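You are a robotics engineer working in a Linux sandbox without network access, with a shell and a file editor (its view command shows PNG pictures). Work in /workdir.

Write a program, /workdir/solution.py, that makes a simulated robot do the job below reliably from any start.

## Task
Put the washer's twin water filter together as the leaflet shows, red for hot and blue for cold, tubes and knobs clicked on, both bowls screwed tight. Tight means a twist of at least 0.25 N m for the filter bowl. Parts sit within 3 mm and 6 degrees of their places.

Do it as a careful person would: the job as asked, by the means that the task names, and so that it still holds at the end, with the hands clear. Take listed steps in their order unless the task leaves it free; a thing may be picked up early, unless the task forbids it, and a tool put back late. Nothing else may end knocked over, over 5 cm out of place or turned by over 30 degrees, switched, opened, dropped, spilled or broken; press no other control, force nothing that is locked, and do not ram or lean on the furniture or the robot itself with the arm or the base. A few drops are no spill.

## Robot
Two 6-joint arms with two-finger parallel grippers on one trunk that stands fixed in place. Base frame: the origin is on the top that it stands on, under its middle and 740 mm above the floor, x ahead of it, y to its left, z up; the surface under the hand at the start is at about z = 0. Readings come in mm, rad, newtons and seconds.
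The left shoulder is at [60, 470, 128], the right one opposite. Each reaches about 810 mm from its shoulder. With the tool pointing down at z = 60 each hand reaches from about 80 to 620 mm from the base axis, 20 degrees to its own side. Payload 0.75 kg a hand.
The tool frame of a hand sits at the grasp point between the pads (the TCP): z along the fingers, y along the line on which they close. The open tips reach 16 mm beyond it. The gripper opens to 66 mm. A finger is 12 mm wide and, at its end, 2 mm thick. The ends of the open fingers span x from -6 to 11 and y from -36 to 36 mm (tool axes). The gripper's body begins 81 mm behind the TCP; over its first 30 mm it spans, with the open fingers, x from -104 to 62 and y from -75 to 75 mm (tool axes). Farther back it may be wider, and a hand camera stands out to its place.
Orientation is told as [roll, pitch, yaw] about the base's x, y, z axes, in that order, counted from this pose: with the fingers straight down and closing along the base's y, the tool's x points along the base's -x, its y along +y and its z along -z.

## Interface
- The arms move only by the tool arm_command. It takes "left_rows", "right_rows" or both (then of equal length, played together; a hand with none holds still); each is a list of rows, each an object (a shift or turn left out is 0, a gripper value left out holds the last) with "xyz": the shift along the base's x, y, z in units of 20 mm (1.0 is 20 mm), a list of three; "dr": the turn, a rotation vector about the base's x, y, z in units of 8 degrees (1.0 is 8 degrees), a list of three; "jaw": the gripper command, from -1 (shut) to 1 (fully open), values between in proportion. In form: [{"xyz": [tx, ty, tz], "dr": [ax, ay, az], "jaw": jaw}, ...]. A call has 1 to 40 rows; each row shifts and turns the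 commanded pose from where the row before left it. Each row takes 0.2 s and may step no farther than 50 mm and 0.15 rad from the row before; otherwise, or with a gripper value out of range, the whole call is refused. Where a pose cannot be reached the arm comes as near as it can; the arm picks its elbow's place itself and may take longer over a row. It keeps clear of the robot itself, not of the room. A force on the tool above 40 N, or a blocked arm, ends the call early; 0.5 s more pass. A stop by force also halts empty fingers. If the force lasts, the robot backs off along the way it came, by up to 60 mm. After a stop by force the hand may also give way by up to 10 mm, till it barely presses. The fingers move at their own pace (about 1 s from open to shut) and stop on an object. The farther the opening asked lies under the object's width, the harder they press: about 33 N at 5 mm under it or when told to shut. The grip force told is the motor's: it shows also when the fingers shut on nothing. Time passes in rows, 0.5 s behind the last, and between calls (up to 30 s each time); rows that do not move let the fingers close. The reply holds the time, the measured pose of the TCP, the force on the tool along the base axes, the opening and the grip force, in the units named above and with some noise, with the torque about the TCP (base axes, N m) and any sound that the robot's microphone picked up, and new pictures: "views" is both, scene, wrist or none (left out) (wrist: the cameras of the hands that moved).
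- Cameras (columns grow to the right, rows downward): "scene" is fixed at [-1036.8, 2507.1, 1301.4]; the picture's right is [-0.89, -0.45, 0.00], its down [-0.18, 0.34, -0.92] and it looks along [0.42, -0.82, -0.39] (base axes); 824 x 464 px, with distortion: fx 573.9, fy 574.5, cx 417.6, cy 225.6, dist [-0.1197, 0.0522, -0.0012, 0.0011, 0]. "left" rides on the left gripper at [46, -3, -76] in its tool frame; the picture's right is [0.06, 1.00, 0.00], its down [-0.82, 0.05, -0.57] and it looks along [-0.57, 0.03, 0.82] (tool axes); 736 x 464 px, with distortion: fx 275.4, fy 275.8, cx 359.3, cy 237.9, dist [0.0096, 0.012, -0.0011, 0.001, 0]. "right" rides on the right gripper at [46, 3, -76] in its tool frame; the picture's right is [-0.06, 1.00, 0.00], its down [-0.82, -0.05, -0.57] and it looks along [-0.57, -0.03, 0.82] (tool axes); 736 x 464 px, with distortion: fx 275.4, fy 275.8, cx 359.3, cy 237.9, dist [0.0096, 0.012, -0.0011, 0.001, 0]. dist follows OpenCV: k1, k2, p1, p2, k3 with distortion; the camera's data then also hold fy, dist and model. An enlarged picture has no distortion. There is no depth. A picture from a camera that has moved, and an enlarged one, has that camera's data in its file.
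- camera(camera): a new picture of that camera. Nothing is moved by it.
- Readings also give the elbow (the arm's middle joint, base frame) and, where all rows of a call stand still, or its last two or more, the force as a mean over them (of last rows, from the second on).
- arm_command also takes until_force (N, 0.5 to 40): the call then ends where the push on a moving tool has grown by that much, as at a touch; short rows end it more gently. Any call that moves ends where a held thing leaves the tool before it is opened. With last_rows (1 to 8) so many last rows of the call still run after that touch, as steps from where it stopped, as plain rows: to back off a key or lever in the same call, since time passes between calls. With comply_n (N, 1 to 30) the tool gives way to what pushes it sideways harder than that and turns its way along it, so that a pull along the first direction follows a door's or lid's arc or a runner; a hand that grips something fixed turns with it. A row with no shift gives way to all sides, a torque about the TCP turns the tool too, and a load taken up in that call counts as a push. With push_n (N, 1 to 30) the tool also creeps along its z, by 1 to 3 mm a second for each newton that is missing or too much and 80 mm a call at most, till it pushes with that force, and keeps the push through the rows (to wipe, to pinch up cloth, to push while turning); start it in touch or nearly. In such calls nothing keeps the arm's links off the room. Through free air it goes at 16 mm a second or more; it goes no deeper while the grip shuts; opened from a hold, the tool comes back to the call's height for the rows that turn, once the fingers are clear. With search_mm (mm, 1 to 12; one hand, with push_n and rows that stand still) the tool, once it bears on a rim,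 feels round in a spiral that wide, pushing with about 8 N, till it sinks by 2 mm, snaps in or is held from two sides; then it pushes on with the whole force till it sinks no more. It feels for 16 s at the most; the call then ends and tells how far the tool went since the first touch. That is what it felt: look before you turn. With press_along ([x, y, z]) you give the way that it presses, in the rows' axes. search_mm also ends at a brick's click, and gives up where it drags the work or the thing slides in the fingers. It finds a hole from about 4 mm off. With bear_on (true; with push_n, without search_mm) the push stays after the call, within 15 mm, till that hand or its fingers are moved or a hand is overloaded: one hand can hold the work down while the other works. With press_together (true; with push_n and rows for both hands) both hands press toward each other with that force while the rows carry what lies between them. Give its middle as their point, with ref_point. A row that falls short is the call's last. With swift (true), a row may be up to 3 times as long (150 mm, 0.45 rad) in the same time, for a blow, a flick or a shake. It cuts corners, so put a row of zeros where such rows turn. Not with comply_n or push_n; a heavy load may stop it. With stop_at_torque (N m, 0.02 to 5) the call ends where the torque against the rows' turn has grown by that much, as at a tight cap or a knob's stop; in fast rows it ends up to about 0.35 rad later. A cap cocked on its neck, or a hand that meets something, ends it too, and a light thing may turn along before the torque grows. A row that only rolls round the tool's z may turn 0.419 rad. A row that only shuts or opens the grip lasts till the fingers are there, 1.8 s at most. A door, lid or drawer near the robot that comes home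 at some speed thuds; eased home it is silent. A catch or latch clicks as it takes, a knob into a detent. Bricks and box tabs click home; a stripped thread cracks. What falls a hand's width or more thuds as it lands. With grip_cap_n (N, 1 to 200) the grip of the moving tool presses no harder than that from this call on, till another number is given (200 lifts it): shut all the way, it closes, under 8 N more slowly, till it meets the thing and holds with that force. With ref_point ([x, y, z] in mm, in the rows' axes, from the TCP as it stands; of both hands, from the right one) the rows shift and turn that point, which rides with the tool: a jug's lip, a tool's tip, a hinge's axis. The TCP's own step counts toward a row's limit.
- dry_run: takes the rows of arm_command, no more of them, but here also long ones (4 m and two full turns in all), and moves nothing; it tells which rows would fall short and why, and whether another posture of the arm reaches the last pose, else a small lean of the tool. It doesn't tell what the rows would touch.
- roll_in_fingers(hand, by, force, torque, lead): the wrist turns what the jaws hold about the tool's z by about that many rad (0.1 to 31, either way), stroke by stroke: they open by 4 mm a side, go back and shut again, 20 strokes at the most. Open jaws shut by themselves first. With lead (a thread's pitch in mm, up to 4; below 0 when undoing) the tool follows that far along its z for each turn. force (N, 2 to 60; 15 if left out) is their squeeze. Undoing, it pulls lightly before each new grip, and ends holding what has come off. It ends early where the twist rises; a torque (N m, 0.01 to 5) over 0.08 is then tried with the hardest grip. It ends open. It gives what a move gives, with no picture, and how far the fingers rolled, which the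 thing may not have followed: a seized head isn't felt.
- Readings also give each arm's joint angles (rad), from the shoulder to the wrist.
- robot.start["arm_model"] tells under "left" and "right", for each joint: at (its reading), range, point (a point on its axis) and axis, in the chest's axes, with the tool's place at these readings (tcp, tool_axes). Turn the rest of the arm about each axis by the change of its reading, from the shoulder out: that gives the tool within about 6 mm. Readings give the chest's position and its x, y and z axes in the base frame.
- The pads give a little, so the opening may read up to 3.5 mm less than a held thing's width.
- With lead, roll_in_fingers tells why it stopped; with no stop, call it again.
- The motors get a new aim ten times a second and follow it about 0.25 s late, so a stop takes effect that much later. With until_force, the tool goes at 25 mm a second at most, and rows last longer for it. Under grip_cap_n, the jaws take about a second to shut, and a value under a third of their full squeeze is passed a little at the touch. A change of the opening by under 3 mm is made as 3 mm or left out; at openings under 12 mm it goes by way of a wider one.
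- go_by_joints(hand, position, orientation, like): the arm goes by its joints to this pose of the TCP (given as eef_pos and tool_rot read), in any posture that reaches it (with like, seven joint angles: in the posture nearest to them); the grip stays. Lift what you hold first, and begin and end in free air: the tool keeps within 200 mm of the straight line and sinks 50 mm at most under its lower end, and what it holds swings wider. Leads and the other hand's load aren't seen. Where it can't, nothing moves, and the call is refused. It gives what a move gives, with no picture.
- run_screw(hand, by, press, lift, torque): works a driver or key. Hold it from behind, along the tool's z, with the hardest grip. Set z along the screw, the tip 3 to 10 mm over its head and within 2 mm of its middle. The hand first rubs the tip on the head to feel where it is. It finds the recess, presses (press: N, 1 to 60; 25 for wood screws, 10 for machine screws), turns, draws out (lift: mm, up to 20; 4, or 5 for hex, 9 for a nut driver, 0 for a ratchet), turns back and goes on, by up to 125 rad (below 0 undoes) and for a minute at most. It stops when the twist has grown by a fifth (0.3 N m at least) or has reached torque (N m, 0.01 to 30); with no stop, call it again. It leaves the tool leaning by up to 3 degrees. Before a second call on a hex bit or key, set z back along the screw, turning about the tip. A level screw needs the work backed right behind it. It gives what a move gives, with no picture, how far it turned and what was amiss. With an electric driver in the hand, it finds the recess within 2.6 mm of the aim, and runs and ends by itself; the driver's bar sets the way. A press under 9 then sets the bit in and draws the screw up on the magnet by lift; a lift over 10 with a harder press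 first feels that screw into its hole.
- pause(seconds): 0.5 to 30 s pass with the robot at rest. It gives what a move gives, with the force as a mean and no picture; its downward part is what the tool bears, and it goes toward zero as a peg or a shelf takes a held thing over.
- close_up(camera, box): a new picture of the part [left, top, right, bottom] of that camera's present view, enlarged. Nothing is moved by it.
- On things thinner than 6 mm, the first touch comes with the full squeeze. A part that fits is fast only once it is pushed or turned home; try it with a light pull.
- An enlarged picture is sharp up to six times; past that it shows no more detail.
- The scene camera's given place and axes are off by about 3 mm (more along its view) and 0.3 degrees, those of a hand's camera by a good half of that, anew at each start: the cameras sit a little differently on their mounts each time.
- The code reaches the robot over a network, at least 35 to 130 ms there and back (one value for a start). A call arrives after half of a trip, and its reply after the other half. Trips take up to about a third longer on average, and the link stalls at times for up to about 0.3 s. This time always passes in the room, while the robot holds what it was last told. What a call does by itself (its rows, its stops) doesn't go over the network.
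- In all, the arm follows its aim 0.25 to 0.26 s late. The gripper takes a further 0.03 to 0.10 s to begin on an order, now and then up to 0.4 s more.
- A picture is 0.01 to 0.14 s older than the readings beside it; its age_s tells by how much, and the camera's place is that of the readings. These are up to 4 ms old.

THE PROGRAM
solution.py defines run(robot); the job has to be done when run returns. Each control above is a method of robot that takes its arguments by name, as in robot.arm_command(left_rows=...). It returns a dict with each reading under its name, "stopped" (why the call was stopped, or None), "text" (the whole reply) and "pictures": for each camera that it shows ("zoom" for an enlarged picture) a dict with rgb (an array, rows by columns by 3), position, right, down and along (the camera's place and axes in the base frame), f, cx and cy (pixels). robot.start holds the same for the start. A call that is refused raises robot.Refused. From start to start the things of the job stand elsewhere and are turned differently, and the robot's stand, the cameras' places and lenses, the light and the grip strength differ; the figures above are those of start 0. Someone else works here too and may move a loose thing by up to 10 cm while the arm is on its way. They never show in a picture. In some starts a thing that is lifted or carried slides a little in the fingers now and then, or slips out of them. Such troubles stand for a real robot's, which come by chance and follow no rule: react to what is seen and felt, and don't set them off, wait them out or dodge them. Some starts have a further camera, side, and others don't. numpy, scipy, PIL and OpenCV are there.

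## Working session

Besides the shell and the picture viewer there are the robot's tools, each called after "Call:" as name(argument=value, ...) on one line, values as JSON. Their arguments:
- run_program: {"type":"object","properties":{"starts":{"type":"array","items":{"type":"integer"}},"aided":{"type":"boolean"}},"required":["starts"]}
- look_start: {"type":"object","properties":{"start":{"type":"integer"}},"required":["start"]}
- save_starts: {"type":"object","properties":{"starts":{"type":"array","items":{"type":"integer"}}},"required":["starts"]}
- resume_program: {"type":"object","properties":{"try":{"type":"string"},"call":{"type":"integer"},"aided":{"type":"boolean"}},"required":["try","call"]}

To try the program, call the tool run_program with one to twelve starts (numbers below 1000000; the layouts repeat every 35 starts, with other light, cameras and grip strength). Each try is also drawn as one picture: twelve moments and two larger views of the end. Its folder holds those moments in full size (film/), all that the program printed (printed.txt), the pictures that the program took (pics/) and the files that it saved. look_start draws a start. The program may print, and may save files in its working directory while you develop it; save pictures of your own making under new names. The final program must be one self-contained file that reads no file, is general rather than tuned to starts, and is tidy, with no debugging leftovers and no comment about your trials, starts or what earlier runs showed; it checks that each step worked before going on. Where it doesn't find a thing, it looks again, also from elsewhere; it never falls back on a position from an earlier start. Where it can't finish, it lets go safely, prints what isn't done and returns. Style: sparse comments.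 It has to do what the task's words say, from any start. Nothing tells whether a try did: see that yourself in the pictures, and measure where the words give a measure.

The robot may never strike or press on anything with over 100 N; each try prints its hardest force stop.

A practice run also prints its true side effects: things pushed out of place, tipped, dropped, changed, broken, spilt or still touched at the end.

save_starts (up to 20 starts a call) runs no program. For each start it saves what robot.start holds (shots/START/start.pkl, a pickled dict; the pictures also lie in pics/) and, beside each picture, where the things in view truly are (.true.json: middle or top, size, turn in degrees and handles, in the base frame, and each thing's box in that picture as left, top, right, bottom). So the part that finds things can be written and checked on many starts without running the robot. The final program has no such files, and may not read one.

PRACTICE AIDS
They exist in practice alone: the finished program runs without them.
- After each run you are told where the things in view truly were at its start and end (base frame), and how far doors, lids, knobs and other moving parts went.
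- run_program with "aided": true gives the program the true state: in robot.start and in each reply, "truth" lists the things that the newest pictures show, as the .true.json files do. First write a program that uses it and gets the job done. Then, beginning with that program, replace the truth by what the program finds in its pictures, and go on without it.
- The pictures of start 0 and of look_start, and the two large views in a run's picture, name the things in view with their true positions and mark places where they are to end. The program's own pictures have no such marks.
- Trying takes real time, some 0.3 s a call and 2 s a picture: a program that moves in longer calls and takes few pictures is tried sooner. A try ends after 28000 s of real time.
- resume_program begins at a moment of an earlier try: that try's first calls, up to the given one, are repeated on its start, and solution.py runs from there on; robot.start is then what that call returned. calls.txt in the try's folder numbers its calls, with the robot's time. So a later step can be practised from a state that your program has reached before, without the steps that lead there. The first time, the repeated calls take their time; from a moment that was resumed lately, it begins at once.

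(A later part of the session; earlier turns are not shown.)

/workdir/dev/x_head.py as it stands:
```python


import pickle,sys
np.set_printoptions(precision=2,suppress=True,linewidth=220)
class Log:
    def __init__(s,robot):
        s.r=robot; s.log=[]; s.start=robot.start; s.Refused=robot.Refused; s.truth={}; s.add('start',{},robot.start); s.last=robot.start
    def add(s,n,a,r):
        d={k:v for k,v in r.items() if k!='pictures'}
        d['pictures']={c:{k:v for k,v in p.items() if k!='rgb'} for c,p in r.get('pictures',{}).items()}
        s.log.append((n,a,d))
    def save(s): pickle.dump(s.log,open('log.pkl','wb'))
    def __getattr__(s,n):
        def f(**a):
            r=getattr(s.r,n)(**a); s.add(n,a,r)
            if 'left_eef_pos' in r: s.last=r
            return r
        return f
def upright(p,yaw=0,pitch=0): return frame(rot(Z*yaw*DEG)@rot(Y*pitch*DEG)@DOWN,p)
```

```bash
cd /workdir; ls; wc -l src/*; cat mk.sh; ls runs | tail -30; df -h /workdir | tail -1; free -m
```

```text
__pycache__
backup
built.py
dev
mk.sh
pics
runs
shots
solution.py
src
start0
truth_tab.py
  100 src/a_head.py
  292 src/b_vision.py
  101 src/c_parts.py
  111 src/c_search.py
  100 src/d_arm.py
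  198 src/e_hand.py
  113 src/f_space.py
  134 src/f_world.py
  129 src/g_bench.py
  155 src/h_plan.py
  453 src/k_job.py
 1886 total
#!/bin/bash
cd /workdir; if [ -n "$1" ]; then cat src/[a-z]_*.py dev/x_head.py dev/x_aid.py dev/$1.py > solution.py; else cat src/[a-z]_*.py > solution.py; fi; python3 -m py_compile solution.py && wc -l solution.py
029_start102
029_start103
029_start83
029_start90
029_start93
030_start105
030_start111
030_start114
030_start124
030_start127
030_start128
030_start134
030_start135
031_start134
032_start105
032_start114
032_start124
032_start127
032_start128
032_start135
033_start141
033_start142
033_start143
033_start144
033_start145
033_start147
033_start148
033_start150
033_start151
033_start152
/dev/vda        252G  5.3G   76G   7% /
               total        used        free      shared  buff/cache   available
Mem:            3984         364        3560          13         291        3620
Swap:              0           0           0
```

```bash
cd /workdir; cat src/a_head.py src/b_vision.py
```

```text
"""Assembles the twin water filter: seals, tubes, cartridges, bowls, knobs.

The arms' own readings are off by degrees, so everything is measured with the hand cameras:
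the manifold serves as a calibration target, and each part is fitted with a model of its outline.
"""
import contextlib
import functools
import itertools
from collections import namedtuple

import cv2
import numpy as np
from scipy.spatial.transform import Rotation

X, Y, Z = np.eye(3)
DOWN = np.diag([-1.0, 1.0, -1.0])
DEG = np.pi / 180


def norm(v):
    return float(np.linalg.norm(v))


def unit(v):
    v = np.asarray(v, float)
    return v / (np.linalg.norm(v, axis=-1, keepdims=True) + 1e-12)


def rot(v):
    return cv2.Rodrigues(np.asarray(v, float))[0]


def rotvec(R):
    w = np.array([R[2, 1] - R[1, 2], R[0, 2] - R[2, 0], R[1, 0] - R[0, 1]]) / 2
    if np.trace(R) < -0.9:
        return cv2.Rodrigues(R)[0].ravel()
    return unit(w) * np.arctan2(norm(w), (np.trace(R) - 1) / 2)


def angle(a, b):
    return float(np.arccos(np.clip(unit(a) @ unit(b), -1, 1)))


def turn_onto(a, b):
    w = np.cross(a, b)
    if norm(w) < 1e-9:
        w = np.cross(a, X if abs(a[0]) < 0.9 else Y)
    return rot(unit(w) * angle(a, b))


def flat(v):
    return np.array([v[0], v[1], 0.0])


def frame(R=np.eye(3), p=(0, 0, 0)):
    T = np.eye(4)
    T[:3, :3], T[:3, 3] = R, p
    return T


def inv(T):
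    return frame(T[:3, :3].T, -T[:3, :3].T @ T[:3, 3])


def apply(T, P):
    return np.asarray(P, float) @ T[:3, :3].T + T[:3, 3]


def shifted(T, d):
    return frame(T[:3, :3], T[:3, 3] + d)


def nudge(d):
    return frame(rot(d[3:]), d[:3])


def offset(T):
    return np.r_[T[:3, 3], rotvec(T[:3, :3])]


def squared(R):
    u, _, vt = np.linalg.svd(R)
    return u @ vt


def spread(*sigmas):
    """Information matrix from three shifts in mm and three turns in degrees."""
    return np.diag(1 / (np.array(sigmas, float) * [1, 1, 1, DEG, DEG, DEG]) ** 2)



def grid(*axes):
    return np.stack(np.meshgrid(*axes), -1).reshape(-1, len(axes))


def about(T, information):
    """Information on small moves of the frame T, as information on moves of the frame that T is given in."""
    R, p = T[:3, :3], T[:3, 3]
    A = np.block([[R.T, R.T @ np.cross(np.eye(3), p).T], [np.zeros((3, 3)), R.T]])
    return A.T @ information @ A

# Colour features, on pictures scaled so that the table is (1, 1, 1). Each peaks on its own material.
RED, BLUE, BRASS = np.array([1.0, -1, 0]), np.array([-1.0, 0, 1]), np.array([1.0, 0, -1])
BLACK, PLATE = np.array([-0.33, -0.33, -0.33]), np.array([-1.0, -0.3, 0.7])
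CLEAR, STEEL, RUBBER = 2 * BLUE, np.array([-1.0, -0.5, 0.8]), BLACK + 0.8 * BLUE

# A solid is a cylinder: foot, axis, radius, length.
Solid = namedtuple("Solid", "foot axis radius length")
Box = namedtuple("Box", "pose half")
# Outline points with their tangents, the way to the side where the feature is lower, and the feature.
Outline = namedtuple("Outline", "points tangents outward features")


def moved(T, s):
    return Solid(apply(T, s.foot), T[:3, :3] @ s.axis, s.radius, s.length)


def skin(body):
    """Points on a solid or a box."""
    if isinstance(body, Box):
        return apply(body.pose, grid(*[np.linspace(-1, 1, 5)] * 3) * body.half)
    a, z = grid(np.arange(12) * np.pi / 6, np.linspace(0, body.length, 5)).T
    return apply(frame(turn_onto(Z, body.axis), body.foot), np.c_[body.radius * np.cos(a), body.radius * np.sin(a), z])


def blocked(eye, points, solids, beyond=1.0):
    """Which sight lines from the eye, up to `beyond` times the way to the points, pass through a solid."""
    hit = np.zeros(len(points), bool)
    d = points - eye
    for s in solids:
        e = eye - s.foot
        ez, dz = e @ s.axis, d @ s.axis + 1e-9
        er, dr = e - ez * s.axis, d - dz[:, None] * s.axis
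        a, b = (dr * dr).sum(1) + 1e-9, dr @ er
        disc = b * b - a * (er @ er - s.radius ** 2)
        root = np.sqrt(np.maximum(disc, 0))
        ends = np.sort([-ez / dz, (s.length - ez) / dz], axis=0)
        near = np.maximum(np.maximum((-b - root) / a, ends[0]), 0)
        far = np.minimum(np.minimum((-b + root) / a, ends[1]), beyond)
        hit |= (disc > 0) & (near < far)
    return hit


def join(parts):
    return Outline(*(np.concatenate(column) for column in zip(*parts)))


def subset(outline, keep):
    return Outline(*(column[keep] for column in outline))


def segment(a, b, outward, feature, step=4.0):
    a, b = np.array(a, float), np.array(b, float)
    n = max(2, int(norm(b - a) / step))
    ones = np.ones((n, 1))
    return Outline(a + (np.arange(n)[:, None] + 0.5) / n * (b - a), ones * unit(b - a), ones * outward, ones * feature)


def lathe(profile, eye, step=3.0):
    """Visible edges of a body of revolution about z.

    The profile runs anticlockwise through (radius, height, feature of the face that follows).
    """
    parts, faces = [], []
    for (r0, z0, feature), (r1, z1, _) in zip(profile, profile[1:]):
        faces.append((unit([z1 - z0, r0 - r1]), unit([r1 - r0, z1 - z0]), feature))
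    heading, away = np.arctan2(eye[1], eye[0]), np.hypot(eye[0], eye[1]) + 1e-9
    for i, (r, z, _) in enumerate(profile[:-1]):
        normal, along, feature = faces[i]
        if feature is not None and abs(normal[0]) > 1e-6:
            c = (r - (eye[2] - z) * normal[1] / normal[0]) / away
            for a in (heading + np.arccos(c), heading - np.arccos(c)) if abs(c) < 1 else ():
                e = np.array([np.cos(a), np.sin(a), 0])
                r1, z1 = profile[i + 1][:2]
                if np.hypot(r1 - r, z1 - z) > step:
                    parts.append(segment(r * e + z * Z, r1 * e + z1 * Z, normal[0] * e + normal[1] * Z, feature, step))
        if i == 0:
            continue
        a = np.linspace(0, 2 * np.pi, max(12, int(2 * np.pi * r / step)), endpoint=False)
        e = np.c_[np.cos(a), np.sin(a), 0 * a]
        points, tangents = r * e + z * Z, np.c_[-e[:, 1], e[:, 0], 0 * a]
        pair = faces[i - 1], faces[i]
        front = [((n[0] * e + n[1] * Z) * (eye - points)).sum(1) > 0 for n, _, _ in pair]
        convex = pair[0][1] @ pair[1][0] > 0
        for k, sign in ((0, 1), (1, -1)):
            _, way, own = pair[k]
            other = pair[1 - k][2]
            if own is None:
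                continue
            keep = front[k] & ~front[1 - k] & convex
            if other is None:
                keep = keep | (front[0] & front[1])
            outward = sign * (way[0] * e + way[1] * Z)
            parts.append(subset(Outline(points, tangents, outward, np.tile(own, (len(a), 1))), keep))
    return join(parts)


def box_outline(box, eye, feature):
    parts = []
    for a, b in itertools.combinations([X, Y, Z, -X, -Y, -Z], 2):
        front = [n @ apply(inv(box.pose), eye) > abs(n) @ box.half for n in (a, b)]
        if a @ b == 0 and front[0] != front[1]:
            middle, side = (a + b) * box.half, np.cross(a, b) * (box.half - 2)
            parts.append(carried(box.pose, segment(middle - side, middle + side, unit(a + b), feature, 2)))
    return join(parts)


def carried(T, outline):
    R = T[:3, :3]
    return Outline(apply(T, outline.points), outline.tangents @ R.T, outline.outward @ R.T, outline.features)


# The manifold's frame lies under the middle of its plate, x towards COLD, y away from the labels.
HEAD, VALVE = 58.0, 128.0
NECK_TOP, STEM_TOP = 61.0, 59.0
SIDES = {"red": -1, "blue": 1}
LABEL = (32.5, 147.5, -56.4, -35.4)


def brass_solids():
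    solids = []
    for s in (-1, 1):
        solids += [Solid(np.array([s * HEAD, 0, 10]), Z, 31, 29.5), Solid(np.array([s * HEAD, 0, 39]), Z, 23.6, 22),
                   Solid(np.array([s * VALVE, 0, 10]), Z, 15.9, 25), Solid(np.array([s * VALVE, 0, 35]), Z, 10, 11),
                   Solid(np.array([s * HEAD, 0, 25.2]), s * X, 11.3, 100),
                   Solid(np.array([s * HEAD, 0, 25.2]), Y, 11.3, 58)]
    return solids


BRASS_SOLIDS = brass_solids()


def manifold_outline(eye):
    plate, brass = [], []
    for n, half, across in ((X, 160, 60), (-X, 160, 60), (Y, 60, 160), (-Y, 60, 160)):
        middle = n * (half - 0.6) + Z * (0.6 if eye @ n > half else 9.4)
        side = np.cross(Z, n) * (across - 3)
        plate.append(segment(middle - side, middle + side, unit(n + (-Z if eye @ n > half else Z)), PLATE, 5))
    u0, u1, v0, v1 = LABEL
    for s, feature in ((-1, RED), (1, BLUE)):
        a, b, c, d = (np.array([s * u, v, 10.2]) for u, v in ((u0, v0), (u1, v0), (u1, v1), (u0, v1)))
        plate += [segment(a, b, -Y, feature, 3), segment(b, c, s * X, feature, 2),
                  segment(c, d, Y, feature, 3), segment(d, a, -s * X, feature, 2)]
    for s in BRASS_SOLIDS:
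        T = frame(turn_onto(Z, s.axis), s.foot)
        profile = [(0, 0, BRASS), (s.radius, 0, BRASS), (s.radius, s.length, BRASS), (0, s.length, None)]
        brass.append(carried(T, lathe(profile, apply(inv(T), eye))))
    plate, brass = join(plate), join(brass)
    slim = [Solid(s.foot + 0.5 * s.axis, s.axis, s.radius - 0.5, s.length - 1) for s in BRASS_SOLIDS]
    wide = [s._replace(radius=s.radius + 1) for s in BRASS_SOLIDS]
    return join([subset(plate, ~blocked(eye, plate.points, wide)),
                 subset(brass, ~blocked(eye, brass.points, slim, 3))])


def finger(points, side, opening):
    return (np.array(points, float) + [0, opening / 2, 0]) * [1, side, 1]


FINGER_SHADOW = [(9.3, -0.5, 16.8), (-1.4, -0.3, 16.8), (-36, 9.4, -78), (-36, 300, -78), (25.9, 300, -43),
                 (25.9, 17, -43)]
FINGER_EDGES = [((9.93, 1.2, 12.87), (18.24, 20.97, -30.34), X + Z), ((7.4, -0.1, 16.63), (1.5, -0.15, 16.63), -Y),
                ((-3.08, 0.36, 12.09), (-26.3, 6.87, -51.44), -Y)]


def finger_outline(opening):
    return join([segment(*finger((a, b), side, opening), outward * [1, side, 1], BLACK, 1.5)
                 for a, b, outward in FINGER_EDGES for side in (-1, 1)])


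Fit = namedtuple("Fit", "pose support seen information")


class Shot:
    """A hand camera's picture. Poses of models are given in the camera's frame."""

    def __init__(self, picture, mount, opening):
        self.image = cv2.GaussianBlur(picture["rgb"].astype(np.float32), (0, 0), 0.8)
        self.focal = np.array([picture["f"], picture.get("fy", picture["f"])], float)
        self.centre = np.array([picture["cx"], picture["cy"]], float)
        self.dist = np.array(picture.get("dist", np.zeros(5)), float)
        self.free = np.ones(self.image.shape[:2], np.uint8)
        for side in (-1, 1):
            corners = self.pinhole(apply(inv(mount), finger(FINGER_SHADOW, side, opening)))
            cv2.fillPoly(self.free, [np.round(corners).astype(np.int32)], 0)
        self.free = cv2.erode(self.free, np.ones((7, 7), np.uint8), borderValue=0)

    def pinhole(self, P):
        return P[:, :2] / np.maximum(P[:, 2:], 1) * self.focal + self.centre

    def project(self, P):
        P = np.reshape(P, (-1, 3))
        x, y = np.clip(P[:, :2] / np.maximum(P[:, 2:], 1e-3), -3, 3).T
        k1, k2, p1, p2, k3 = self.dist
        r = x * x + y * y
        gain = 1 + r * (k1 + r * (k2 + r * k3))
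        u = x * gain + 2 * p1 * x * y + p2 * (r + 2 * x * x)
        v = y * gain + p1 * (r + 2 * y * y) + 2 * p2 * x * y
        return np.c_[u, v] * self.focal + self.centre

    def rays(self, pixels):
        K = np.array([[self.focal[0], 0, self.centre[0]], [0, self.focal[1], self.centre[1]], [0, 0, 1]])
        xy = cv2.undistortPoints(np.array(pixels, float).reshape(-1, 1, 2), K, self.dist).reshape(-1, 2)
        return unit(np.c_[xy, np.ones(len(xy))])

    @staticmethod
    def sample(image, pixels, mode=cv2.INTER_LINEAR):
        grid = np.float32(pixels if pixels.ndim == 3 else pixels[:, None])
        values = cv2.remap(image, grid, None, mode, borderValue=0)
        return values if pixels.ndim == 3 else values[:, 0]

    def shows(self, P):
        return (self.sample(self.free, self.project(P), cv2.INTER_NEAREST) > 0) & (np.reshape(P, (-1, 3))[:, 2] > 15)

    def edges(self, outline_of, pose, reach, solids=(), least=0.02):
        """The model's outline points in view, their normals in the picture, and where an edge was found on each."""
        eye = inv(pose)[:3, 3]
        outline = outline_of(eye)
        P = apply(pose, outline.points)
        if len(P):
            keep = self.shows(P) & ~blocked(np.zeros(3), P, solids)
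            outline, P = subset(outline, keep), P[keep]
        if len(P) < 5:
            return None
        at = self.project(P)
        tangent = unit(self.project(P + 0.1 * outline.tangents @ pose[:3, :3].T) - at)
        normal = np.c_[tangent[:, 1], -tangent[:, 0]]
        normal *= np.sign(((self.project(P + 0.1 * outline.outward @ pose[:3, :3].T) - at) * normal).sum(1))[:, None]
        steps = np.arange(-reach - 1.5, reach + 1.6, 0.5)
        lines = at[:, None] + normal[:, None] * steps[:, None]
        colours = sum(self.sample(self.image, lines + k * tangent[:, None]) for k in (-1.2, 0, 1.2)) / 3
        values = (colours * outline.features[:, None]).sum(2)
        fall = (values[:, :-4] - values[:, 4:]) / 2
        fall *= self.sample(self.free, lines[:, 2:-2], cv2.INTER_NEAREST)
        before, here, after, steps = fall[:, :-2], fall[:, 1:-1], fall[:, 2:], steps[3:-3]
        merit = np.where((here >= before) & (here > after), here, 0) * np.exp(-0.7 * (steps / reach) ** 2)
        rows, best = np.arange(len(P)), merit.argmax(1)
        a, b, c = before[rows, best], here[rows, best], after[rows, best]
        gap = steps[best] + 0.25 * np.clip((a - c) / (a - 2 * b + c - 1e-9), -1, 1)
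        strength = np.where(merit[rows, best] > 0, np.clip(b / least - 1, 0, 1), 0)
        return outline.points, normal, at + normal * gap[:, None], strength

    def align(self, outline_of, pose, prior, reaches, solids=(), least=0.02, start=None):
        """Moves a model from `start` onto the picture's edges; `prior` ties it to `pose` in its own axes."""
        expected, pose = pose, pose if start is None else start
        for reach in reaches:
            found = self.edges(outline_of, pose, reach, solids, least)
            if found is None:
                return Fit(expected, 0.0, 0, np.zeros((6, 6)))
            points, normal, target, strength = found
            for scale in (0.6 * reach, 0.4 * reach, 0.3 * reach):
                P = apply(pose, points)
                miss = ((self.project(P) - target) * normal).sum(1)
                pull = np.c_[normal, -(normal * P[:, :2]).sum(1) / P[:, 2]] * self.focal[0] / P[:, 2:] @ pose[:3, :3]
                J = np.c_[pull, np.cross(points, pull)]
                weight = strength / (1 + (miss / scale) ** 2) ** 2 / (1 + 0.1 * reach ** 2)
                information = J.T @ (J * weight[:, None])
                away = offset(inv(expected) @ pose)
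                pose = pose @ nudge(-np.linalg.solve(information + prior, J.T @ (weight * miss) + prior @ away))
        return Fit(pose, float(np.mean(strength * (np.abs(miss) < 1.2))), len(points), information)

    def draw(self, outline_of, pose, prior, solids, least, tries):
        """The best few of many poses drawn from the prior, each with the contrast across its outline."""
        outline = outline_of(inv(pose)[:3, 3])
        outline = subset(outline, ~blocked(np.zeros(3), apply(pose, outline.points), solids))
        if len(outline.points) < 5:
            return []
        outline = subset(outline, np.linspace(0, len(outline.points) - 1, 80).astype(int))
        moves = np.random.default_rng(0).standard_normal((tries, 6)) @ np.linalg.inv(np.linalg.cholesky(prior))
        turns = pose[:3, :3] @ Rotation.from_rotvec(moves[:, 3:]).as_matrix()
        sides = np.r_[outline.points - 1.5 * outline.outward, outline.points + 2 * outline.outward]
        pixels = self.project(sides @ turns.transpose(0, 2, 1) + apply(pose, moves[:, :3])[:, None])
        pixels = pixels.reshape(tries, -1, 2)
        inner, outer = np.split(self.sample(self.image, pixels), 2, axis=1)
        free = np.minimum(*np.split(self.sample(self.free, pixels, cv2.INTER_NEAREST), 2, axis=1))
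        scores = (np.clip(((inner - outer) * outline.features).sum(2) / (8 * least), -0.3, 1) * free).sum(1)
        return [(scores[k], pose, pose @ nudge(moves[k])) for k in np.argsort(-scores)[:4]]

    def lock(self, outline_of, poses, prior, solids=(), least=0.02, tries=2000):
        """Like align, but for several guesses, and starting from the best of many poses round them."""
        drawn = [d for pose in poses for d in self.draw(outline_of, pose, prior, solids, least, tries // len(poses))]
        drawn = [(0, poses[0], poses[0])] + sorted(drawn, key=lambda d: -d[0])[:4]
        fits = [self.align(outline_of, pose, prior, (5, 3, 2, 2), solids, least, start) for _, pose, start in drawn]
        return max(fits, key=lambda fit: fit.support * np.sqrt(fit.seen))

    def clear_of(self, clouds):
        """The free pixels that none of these convex clouds of points covers."""
        free = self.free.copy()
        for cloud in clouds:
            ahead = cloud[cloud[:, 2] > 0.25 * np.linalg.norm(cloud, axis=1)]
            if len(ahead) > 2:
                cv2.fillConvexPoly(free, cv2.convexHull(np.int32(self.project(ahead))), 0)
        return cv2.erode(free, np.ones((5, 5), np.uint8))
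```

```bash
cd /workdir; cat src/c_parts.py src/c_search.py
```

```text
# Each part stands on its own origin, z up as it sits in the filter. It is pinched from above at the height `grip`
# with the force `squeeze`, and fitted with the hand leaning `lean` degrees at most. It meets what it goes over at
# the height `entry` and ends at `seat`.
Kind = namedtuple("Kind", "name radius length grip squeeze lean entry seat")
SEAL = Kind("seal", 28.8, 9.0, 11.5, 20, 15, 66.0, 40.5)
TUBE = Kind("tube", 8.0, 84.0, 50.0, 200, 15, 56.5, 40.5)
CARTRIDGE = Kind("cartridge", 19.0, 68.0, 56.0, 15, 15, 126.0, 40.5)
BOWL = Kind("bowl", 28.5, 91.0, 72.0, 200, 0, 126.0, 48.5)
KNOB = Kind("knob", 18.0, 21.0, 15.0, 200, 15, 59.0, 46.0)
BLOCK = Kind("block", 35.0, 22.0, *[None] * 5)
PAINTS = {"red": RED, "blue": BLUE}
SEAL_WALL, BORE = 26.6, 8.9


def profile_of(kind, colour):
    own = PAINTS.get(colour, BLACK)
    if kind is SEAL:
        ring = [(24.4, 1), (25.4, 0), (27.8, 0), (28.8, 1), (28.8, 8), (27.8, 9), (25.4, 9), (24.4, 8)]
        return [(r, z, RUBBER) for r, z in ring + ring[:2]]
    if kind is TUBE:
        return [(0, 0, STEEL), (8, 0, STEEL), (8, 78, STEEL), (5, 84, STEEL), (0, 84, None)]
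    if kind is CARTRIDGE:
        return [(0, 0, own), (18.8, 0, own), (18.8, 7, None), (18.8, 61, own), (18.8, 67.7, own), (BORE, 67.7, None),
                (BORE, 50, None)]
    if kind is BOWL:
        return [(24, 0, own), (28.7, 0, own), (28.7, 14.3, own), (27.7, 14.3, CLEAR), (27.7, 79.3, CLEAR),
                (25.8, 88.7, CLEAR), (22.4, 91, CLEAR), (0, 91, None)]
    return [(4, 6, None), (4, 0, own), (8, 0, own), (8, 7.5, own), (17.9, 7.5, own), (17.9, 19, own), (15.9, 21, own),
            (0, 21, None)]


def dot_outline(eye):
    """The rims of the tube's black dots; from near by they tell more than its shiny wall."""
    row, column, a = grid(np.arange(8), np.arange(8), np.arange(6) * np.pi / 3).T
    around = (column + row / 2) * np.pi / 4
    normal = np.c_[np.cos(around), np.sin(around), 0 * a]
    side, middle = np.cross(Z, normal), 7.9 * normal + np.outer(23 + 7 * row, Z)
    outward = np.cos(a)[:, None] * side + np.outer(np.sin(a), Z)
    outline = Outline(middle + 1.5 * outward, np.cross(normal, outward), outward, np.tile(BLACK, (len(a), 1)))
    return subset(outline, (unit(eye - middle) * normal).sum(1) > 0.45 * np.sin(angle(eye - 46 * Z, Z)))


def bore_outline(eye):
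    """The lower rim of a cartridge's dark bore, where it shows through the upper one."""
    rim = lathe([(BORE, 5, BLACK), (BORE, 0, BLACK), (19, 0, None)], eye, 1.5)
    crossing = rim.points + (eye - rim.points) * CARTRIDGE.length / max(eye[2], 1)
    return subset(rim, (np.hypot(*crossing[:, :2].T) < BORE - 0.5) & (rim.points[:, 2] == 0))


class Thing:
    """A part or a block. A tube that stands in a block goes where that goes."""

    def __init__(self, kind, colour, pose, block=None):
        self.kind, self.colour, self.own_pose, self.block = kind, colour, pose, block

    def __str__(self):
        return f"{self.colour or ''} {self.kind.name}".strip()

    @property
    def pose(self):
        return self.block.pose if self.block else self.own_pose

    @pose.setter
    def pose(self, pose):
        self.own_pose, self.block = pose, None

    @property
    def centre(self):
        return apply(self.pose, Z * self.kind.length / 2)

    @property
    def axis(self):
        return self.pose[:3, 2]

    @property
    def solid(self):
        return Solid(self.pose[:3, 3], self.axis, self.kind.radius, self.kind.length)

    def outline(self, eye):
        if self.kind is BLOCK:
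            return box_outline(Box(frame(p=11 * Z), np.array([26, 26, 11])), eye, BRASS)
        if self.kind is TUBE and norm(eye - 46 * Z) < 150:
            return dot_outline(eye)
        outline = lathe(profile_of(self.kind, self.colour), eye, 2.0)
        if self.kind is CARTRIDGE:
            return join([outline, bore_outline(eye)])
        core = {BOWL: [Solid(Z, Z, 26, 84)], KNOB: [Solid(8 * Z, Z, 17, 10)]}.get(self.kind, [])
        return subset(outline, ~blocked(eye, outline.points, core))

    def move(self, pose):
        """Takes on a pose; a round part keeps its turn about its own axis."""
        turn = pose[:3, :3] if self.kind is BLOCK else turn_onto(self.axis, pose[:3, 2]) @ self.pose[:3, :3]
        self.pose = frame(turn, pose[:3, 3])

    def leeway(self, point, *sigmas):
        """A prior on the pose, from shifts along and turns about the outer axes through a point."""
        cover = np.linalg.inv(about(inv(self.pose) @ frame(p=point), spread(*sigmas)))
        cover[5, 5] += (20 * DEG if self.kind is TUBE else 0) ** 2
        return np.linalg.inv(cover)


def ramp(value, low, high):
    return np.clip((value - low) / (high - low), 0, 1)


def materials(shot):
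    """How much each pixel looks like each material, from 0 to 1."""
    r, g, b = cv2.split(cv2.GaussianBlur(shot.image, (0, 0), 0.6) + 0.04)
    light, cool = (r + g + b) / 3, b / r
    around = cv2.morphologyEx(light, cv2.MORPH_CLOSE, np.ones((21, 21), np.uint8))
    red, blue = ramp(r / g, 1.8, 2.3) * ramp(b / g, 0.7, 0.9), ramp(cool, 1.8, 2.3)
    maps = {"red": red, "blue": blue,
            "brass": ramp(b / g, 0.8, 0.65) * ramp(r / g, 2.0, 1.7),
            "wood": ramp(cool, 0.8, 0.72) * ramp(r / g, 1.08, 1.13) * ramp(r / g, 1.6, 1.45),
            "dark": ramp(light / around, 0.76, 0.66) * ramp(np.abs(np.log(cool / 1.05)), 0.3, 0.2),
            "rubber": ramp(cool, 0.5, 0.65) * ramp(light, 0.5, 0.38),
            "paper": ramp(cool, 1.04, 1.09) * ramp(cool, 1.24, 1.18) * ramp(light, 0.75, 0.9),
            "grey": ramp(cool, 1.1, 1.2) * (1 - blue),
            "table": ramp(np.abs(np.log(cool)), 0.16, 0.1) * ramp(light, 0.3, 0.42)}
    return {name: np.float32(value * shot.free) for name, value in maps.items()}


def rubber_share(shot, pose, solids):
    """How much of a seal's top face, where it would show in that pose, looks like rubber."""
    points = apply(pose, [rot(Z * a) @ [27.3, 0, SEAL.length] for a in np.arange(36) * 10 * DEG])
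    shown = shot.shows(points) & ~blocked(np.zeros(3), points, solids)
    return shot.sample(materials(shot)["rubber"], shot.project(points)) @ shown / max(shown.sum(), 1)


# A shot with the camera's pose and the robot's own bodies as they stood.
View = namedtuple("View", "shot camera robot")


def search_manifold(view):
    """The manifold's rough place in the base frame, from a top view of the picture."""
    cell, corner, half = 5.0, np.array([-250.0, -600.0]), 38
    points = apply(inv(view.camera), grid(np.arange(190), np.arange(240), [2]) * cell + np.r_[corner, 0])
    seen = materials(view.shot)
    layers = cv2.merge([seen["red"], seen["blue"], seen["grey"] + seen["brass"] - seen["table"]])
    top = view.shot.sample(cv2.GaussianBlur(layers, (0, 0), 1.5), view.shot.project(points).reshape(240, 190, 2))
    top *= (points[:, 2] > 20).reshape(240, 190, 1)
    dx, dy = np.meshgrid(*[np.arange(-half, half + 1) * cell] * 2)
    best = (-np.inf, None)
    for yaw in np.arange(0, 360, 4) * DEG:
        u, v = dx * np.cos(yaw) + dy * np.sin(yaw), dy * np.cos(yaw) - dx * np.sin(yaw)
        label = (abs(u) > LABEL[0]) & (abs(u) < LABEL[1]) & (v > LABEL[2]) & (v < LABEL[3])
        plate, rim = (abs(u) < 160) & (abs(v) < 60), (abs(u) < 175) & (abs(v) < 75)
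        template = np.dstack([6 * (label & (u < 0)), 6 * (label & (u > 0)), (plate & ~label) - 0.7 * (rim & ~plate)])
        _, score, _, at = cv2.minMaxLoc(cv2.matchTemplate(top, np.float32(template), cv2.TM_CCORR))
        if score > best[0]:
            best = score, frame(rot(Z * yaw), np.r_[corner + (np.array(at) + half) * cell, 0])
    return best[1]


LEAFLET_FACE = frame(rot(-X * 30 * DEG))


def search_leaflet(views):
    """The leaflet with its stand, as a box. It leans back and faces the robot from the far side of the table."""
    u, h = np.linspace(-195, 195, 14), np.linspace(20, 230, 8)
    inner = apply(LEAFLET_FACE, np.r_[grid(u, [0], [8, 25]), grid([-202, -185, 185, 202], [0], h)])
    outer = np.r_[grid(u, [-8, -25], [0]), apply(LEAFLET_FACE, grid([-235, -218, 218, 235], [0], h))]
    papers = [cv2.GaussianBlur(materials(view.shot)["paper"] - 0.5 * view.shot.free, (0, 0), 2) for view in views]

    def score(x, y, yaw):
        places, total = grid(x, y, [0]), 0
        points = (np.r_[inner, outer] @ rot(Z * yaw).T + places[:, None]).reshape(-1, 3)
        for view, paper in zip(views, papers):
            P = apply(inv(view.camera), points)
            pixels = view.shot.project(P).reshape(len(places), -1, 2)
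            total = total + view.shot.sample(paper, pixels) * (P[:, 2] > 20).reshape(len(places), -1)
        total = np.subtract(*np.split(total, 2, axis=1)).mean(1)
        return total.max(), *places[total.argmax(), :2], yaw

    best = max(score(np.arange(280, 680, 20), np.arange(-320, 321, 20), yaw) for yaw in np.arange(-114, -65, 8) * DEG)
    fine = np.arange(-20, 21, 4)
    merit, x, y, yaw = max(score(best[1] + fine, best[2] + fine, best[3] + k * DEG) for k in range(-6, 7))
    middle = frame(rot(Z * yaw), (x, y, 0)) @ LEAFLET_FACE @ frame(p=(0, 145, 153))
    return [Box(middle, np.array([216, 150, 158]))] if merit > 0.5 else []


# For each material: the kinds that show it, with the height along the part of the middle of that patch.
MARKS = {"wood": [(BLOCK, 16)], "red": [(KNOB, 15), (CARTRIDGE, 65)], "blue": [(KNOB, 15), (CARTRIDGE, 65)],
         "grey": [(BOWL, 52)], "dark": [(SEAL, 5), (TUBE, 45)]}
# The tilts at which each kind can rest, the usual one first.
TILTS = {SEAL: [0], TUBE: [90, 0], CARTRIDGE: [0, 90], BOWL: [90, 0, 180], KNOB: [0, 180, 90, 38], BLOCK: [0]}


def patches(view, material, known):
    """Patches of a material that the known bodies do not explain, by their distance and sight line."""
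    shot = view.shot
    clear = shot.clear_of([apply(inv(view.camera), skin(body)) for body in known + view.robot])
    mask = np.uint8(materials(shot)[material] * clear > 0.5)
    _, _, stats, middles = cv2.connectedComponentsWithStats(cv2.morphologyEx(mask, cv2.MORPH_CLOSE, np.ones((3, 3))))
    for pixels, middle in zip(stats[1:, 4], middles[1:]):
        ray = view.camera[:3, :3] @ shot.rays(middle)[0]
        distance = (view.camera[2, 3] - 20) / max(-ray[2], 1e-3)
        x, y, _ = view.camera[:3, 3] + distance * ray
        area = pixels * (distance / shot.focal[0]) ** 2
        if distance < 800 and -130 < x < 700 and abs(y) < 650 and 250 < area < 16000:
            yield distance, ray


def stances(kind, mark, tilt, eye, ray):
    """Poses of a part at rest on the table, tilted by that much, whose mark lies on the sight line."""
    yaws = range(0, 90, 15) if kind is BLOCK else range(0, 360, 20) if tilt % 180 else [0]
    lowest = np.sin(tilt * DEG) * kind.radius - min(np.cos(tilt * DEG), 0) * kind.length
    for yaw in yaws:
        R = rot(Z * yaw * DEG) @ rot(Y * tilt * DEG)
        yield frame(R, eye + ray * (lowest + mark * R[2, 2] - eye[2]) / ray[2] - mark * R[:, 2])
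```

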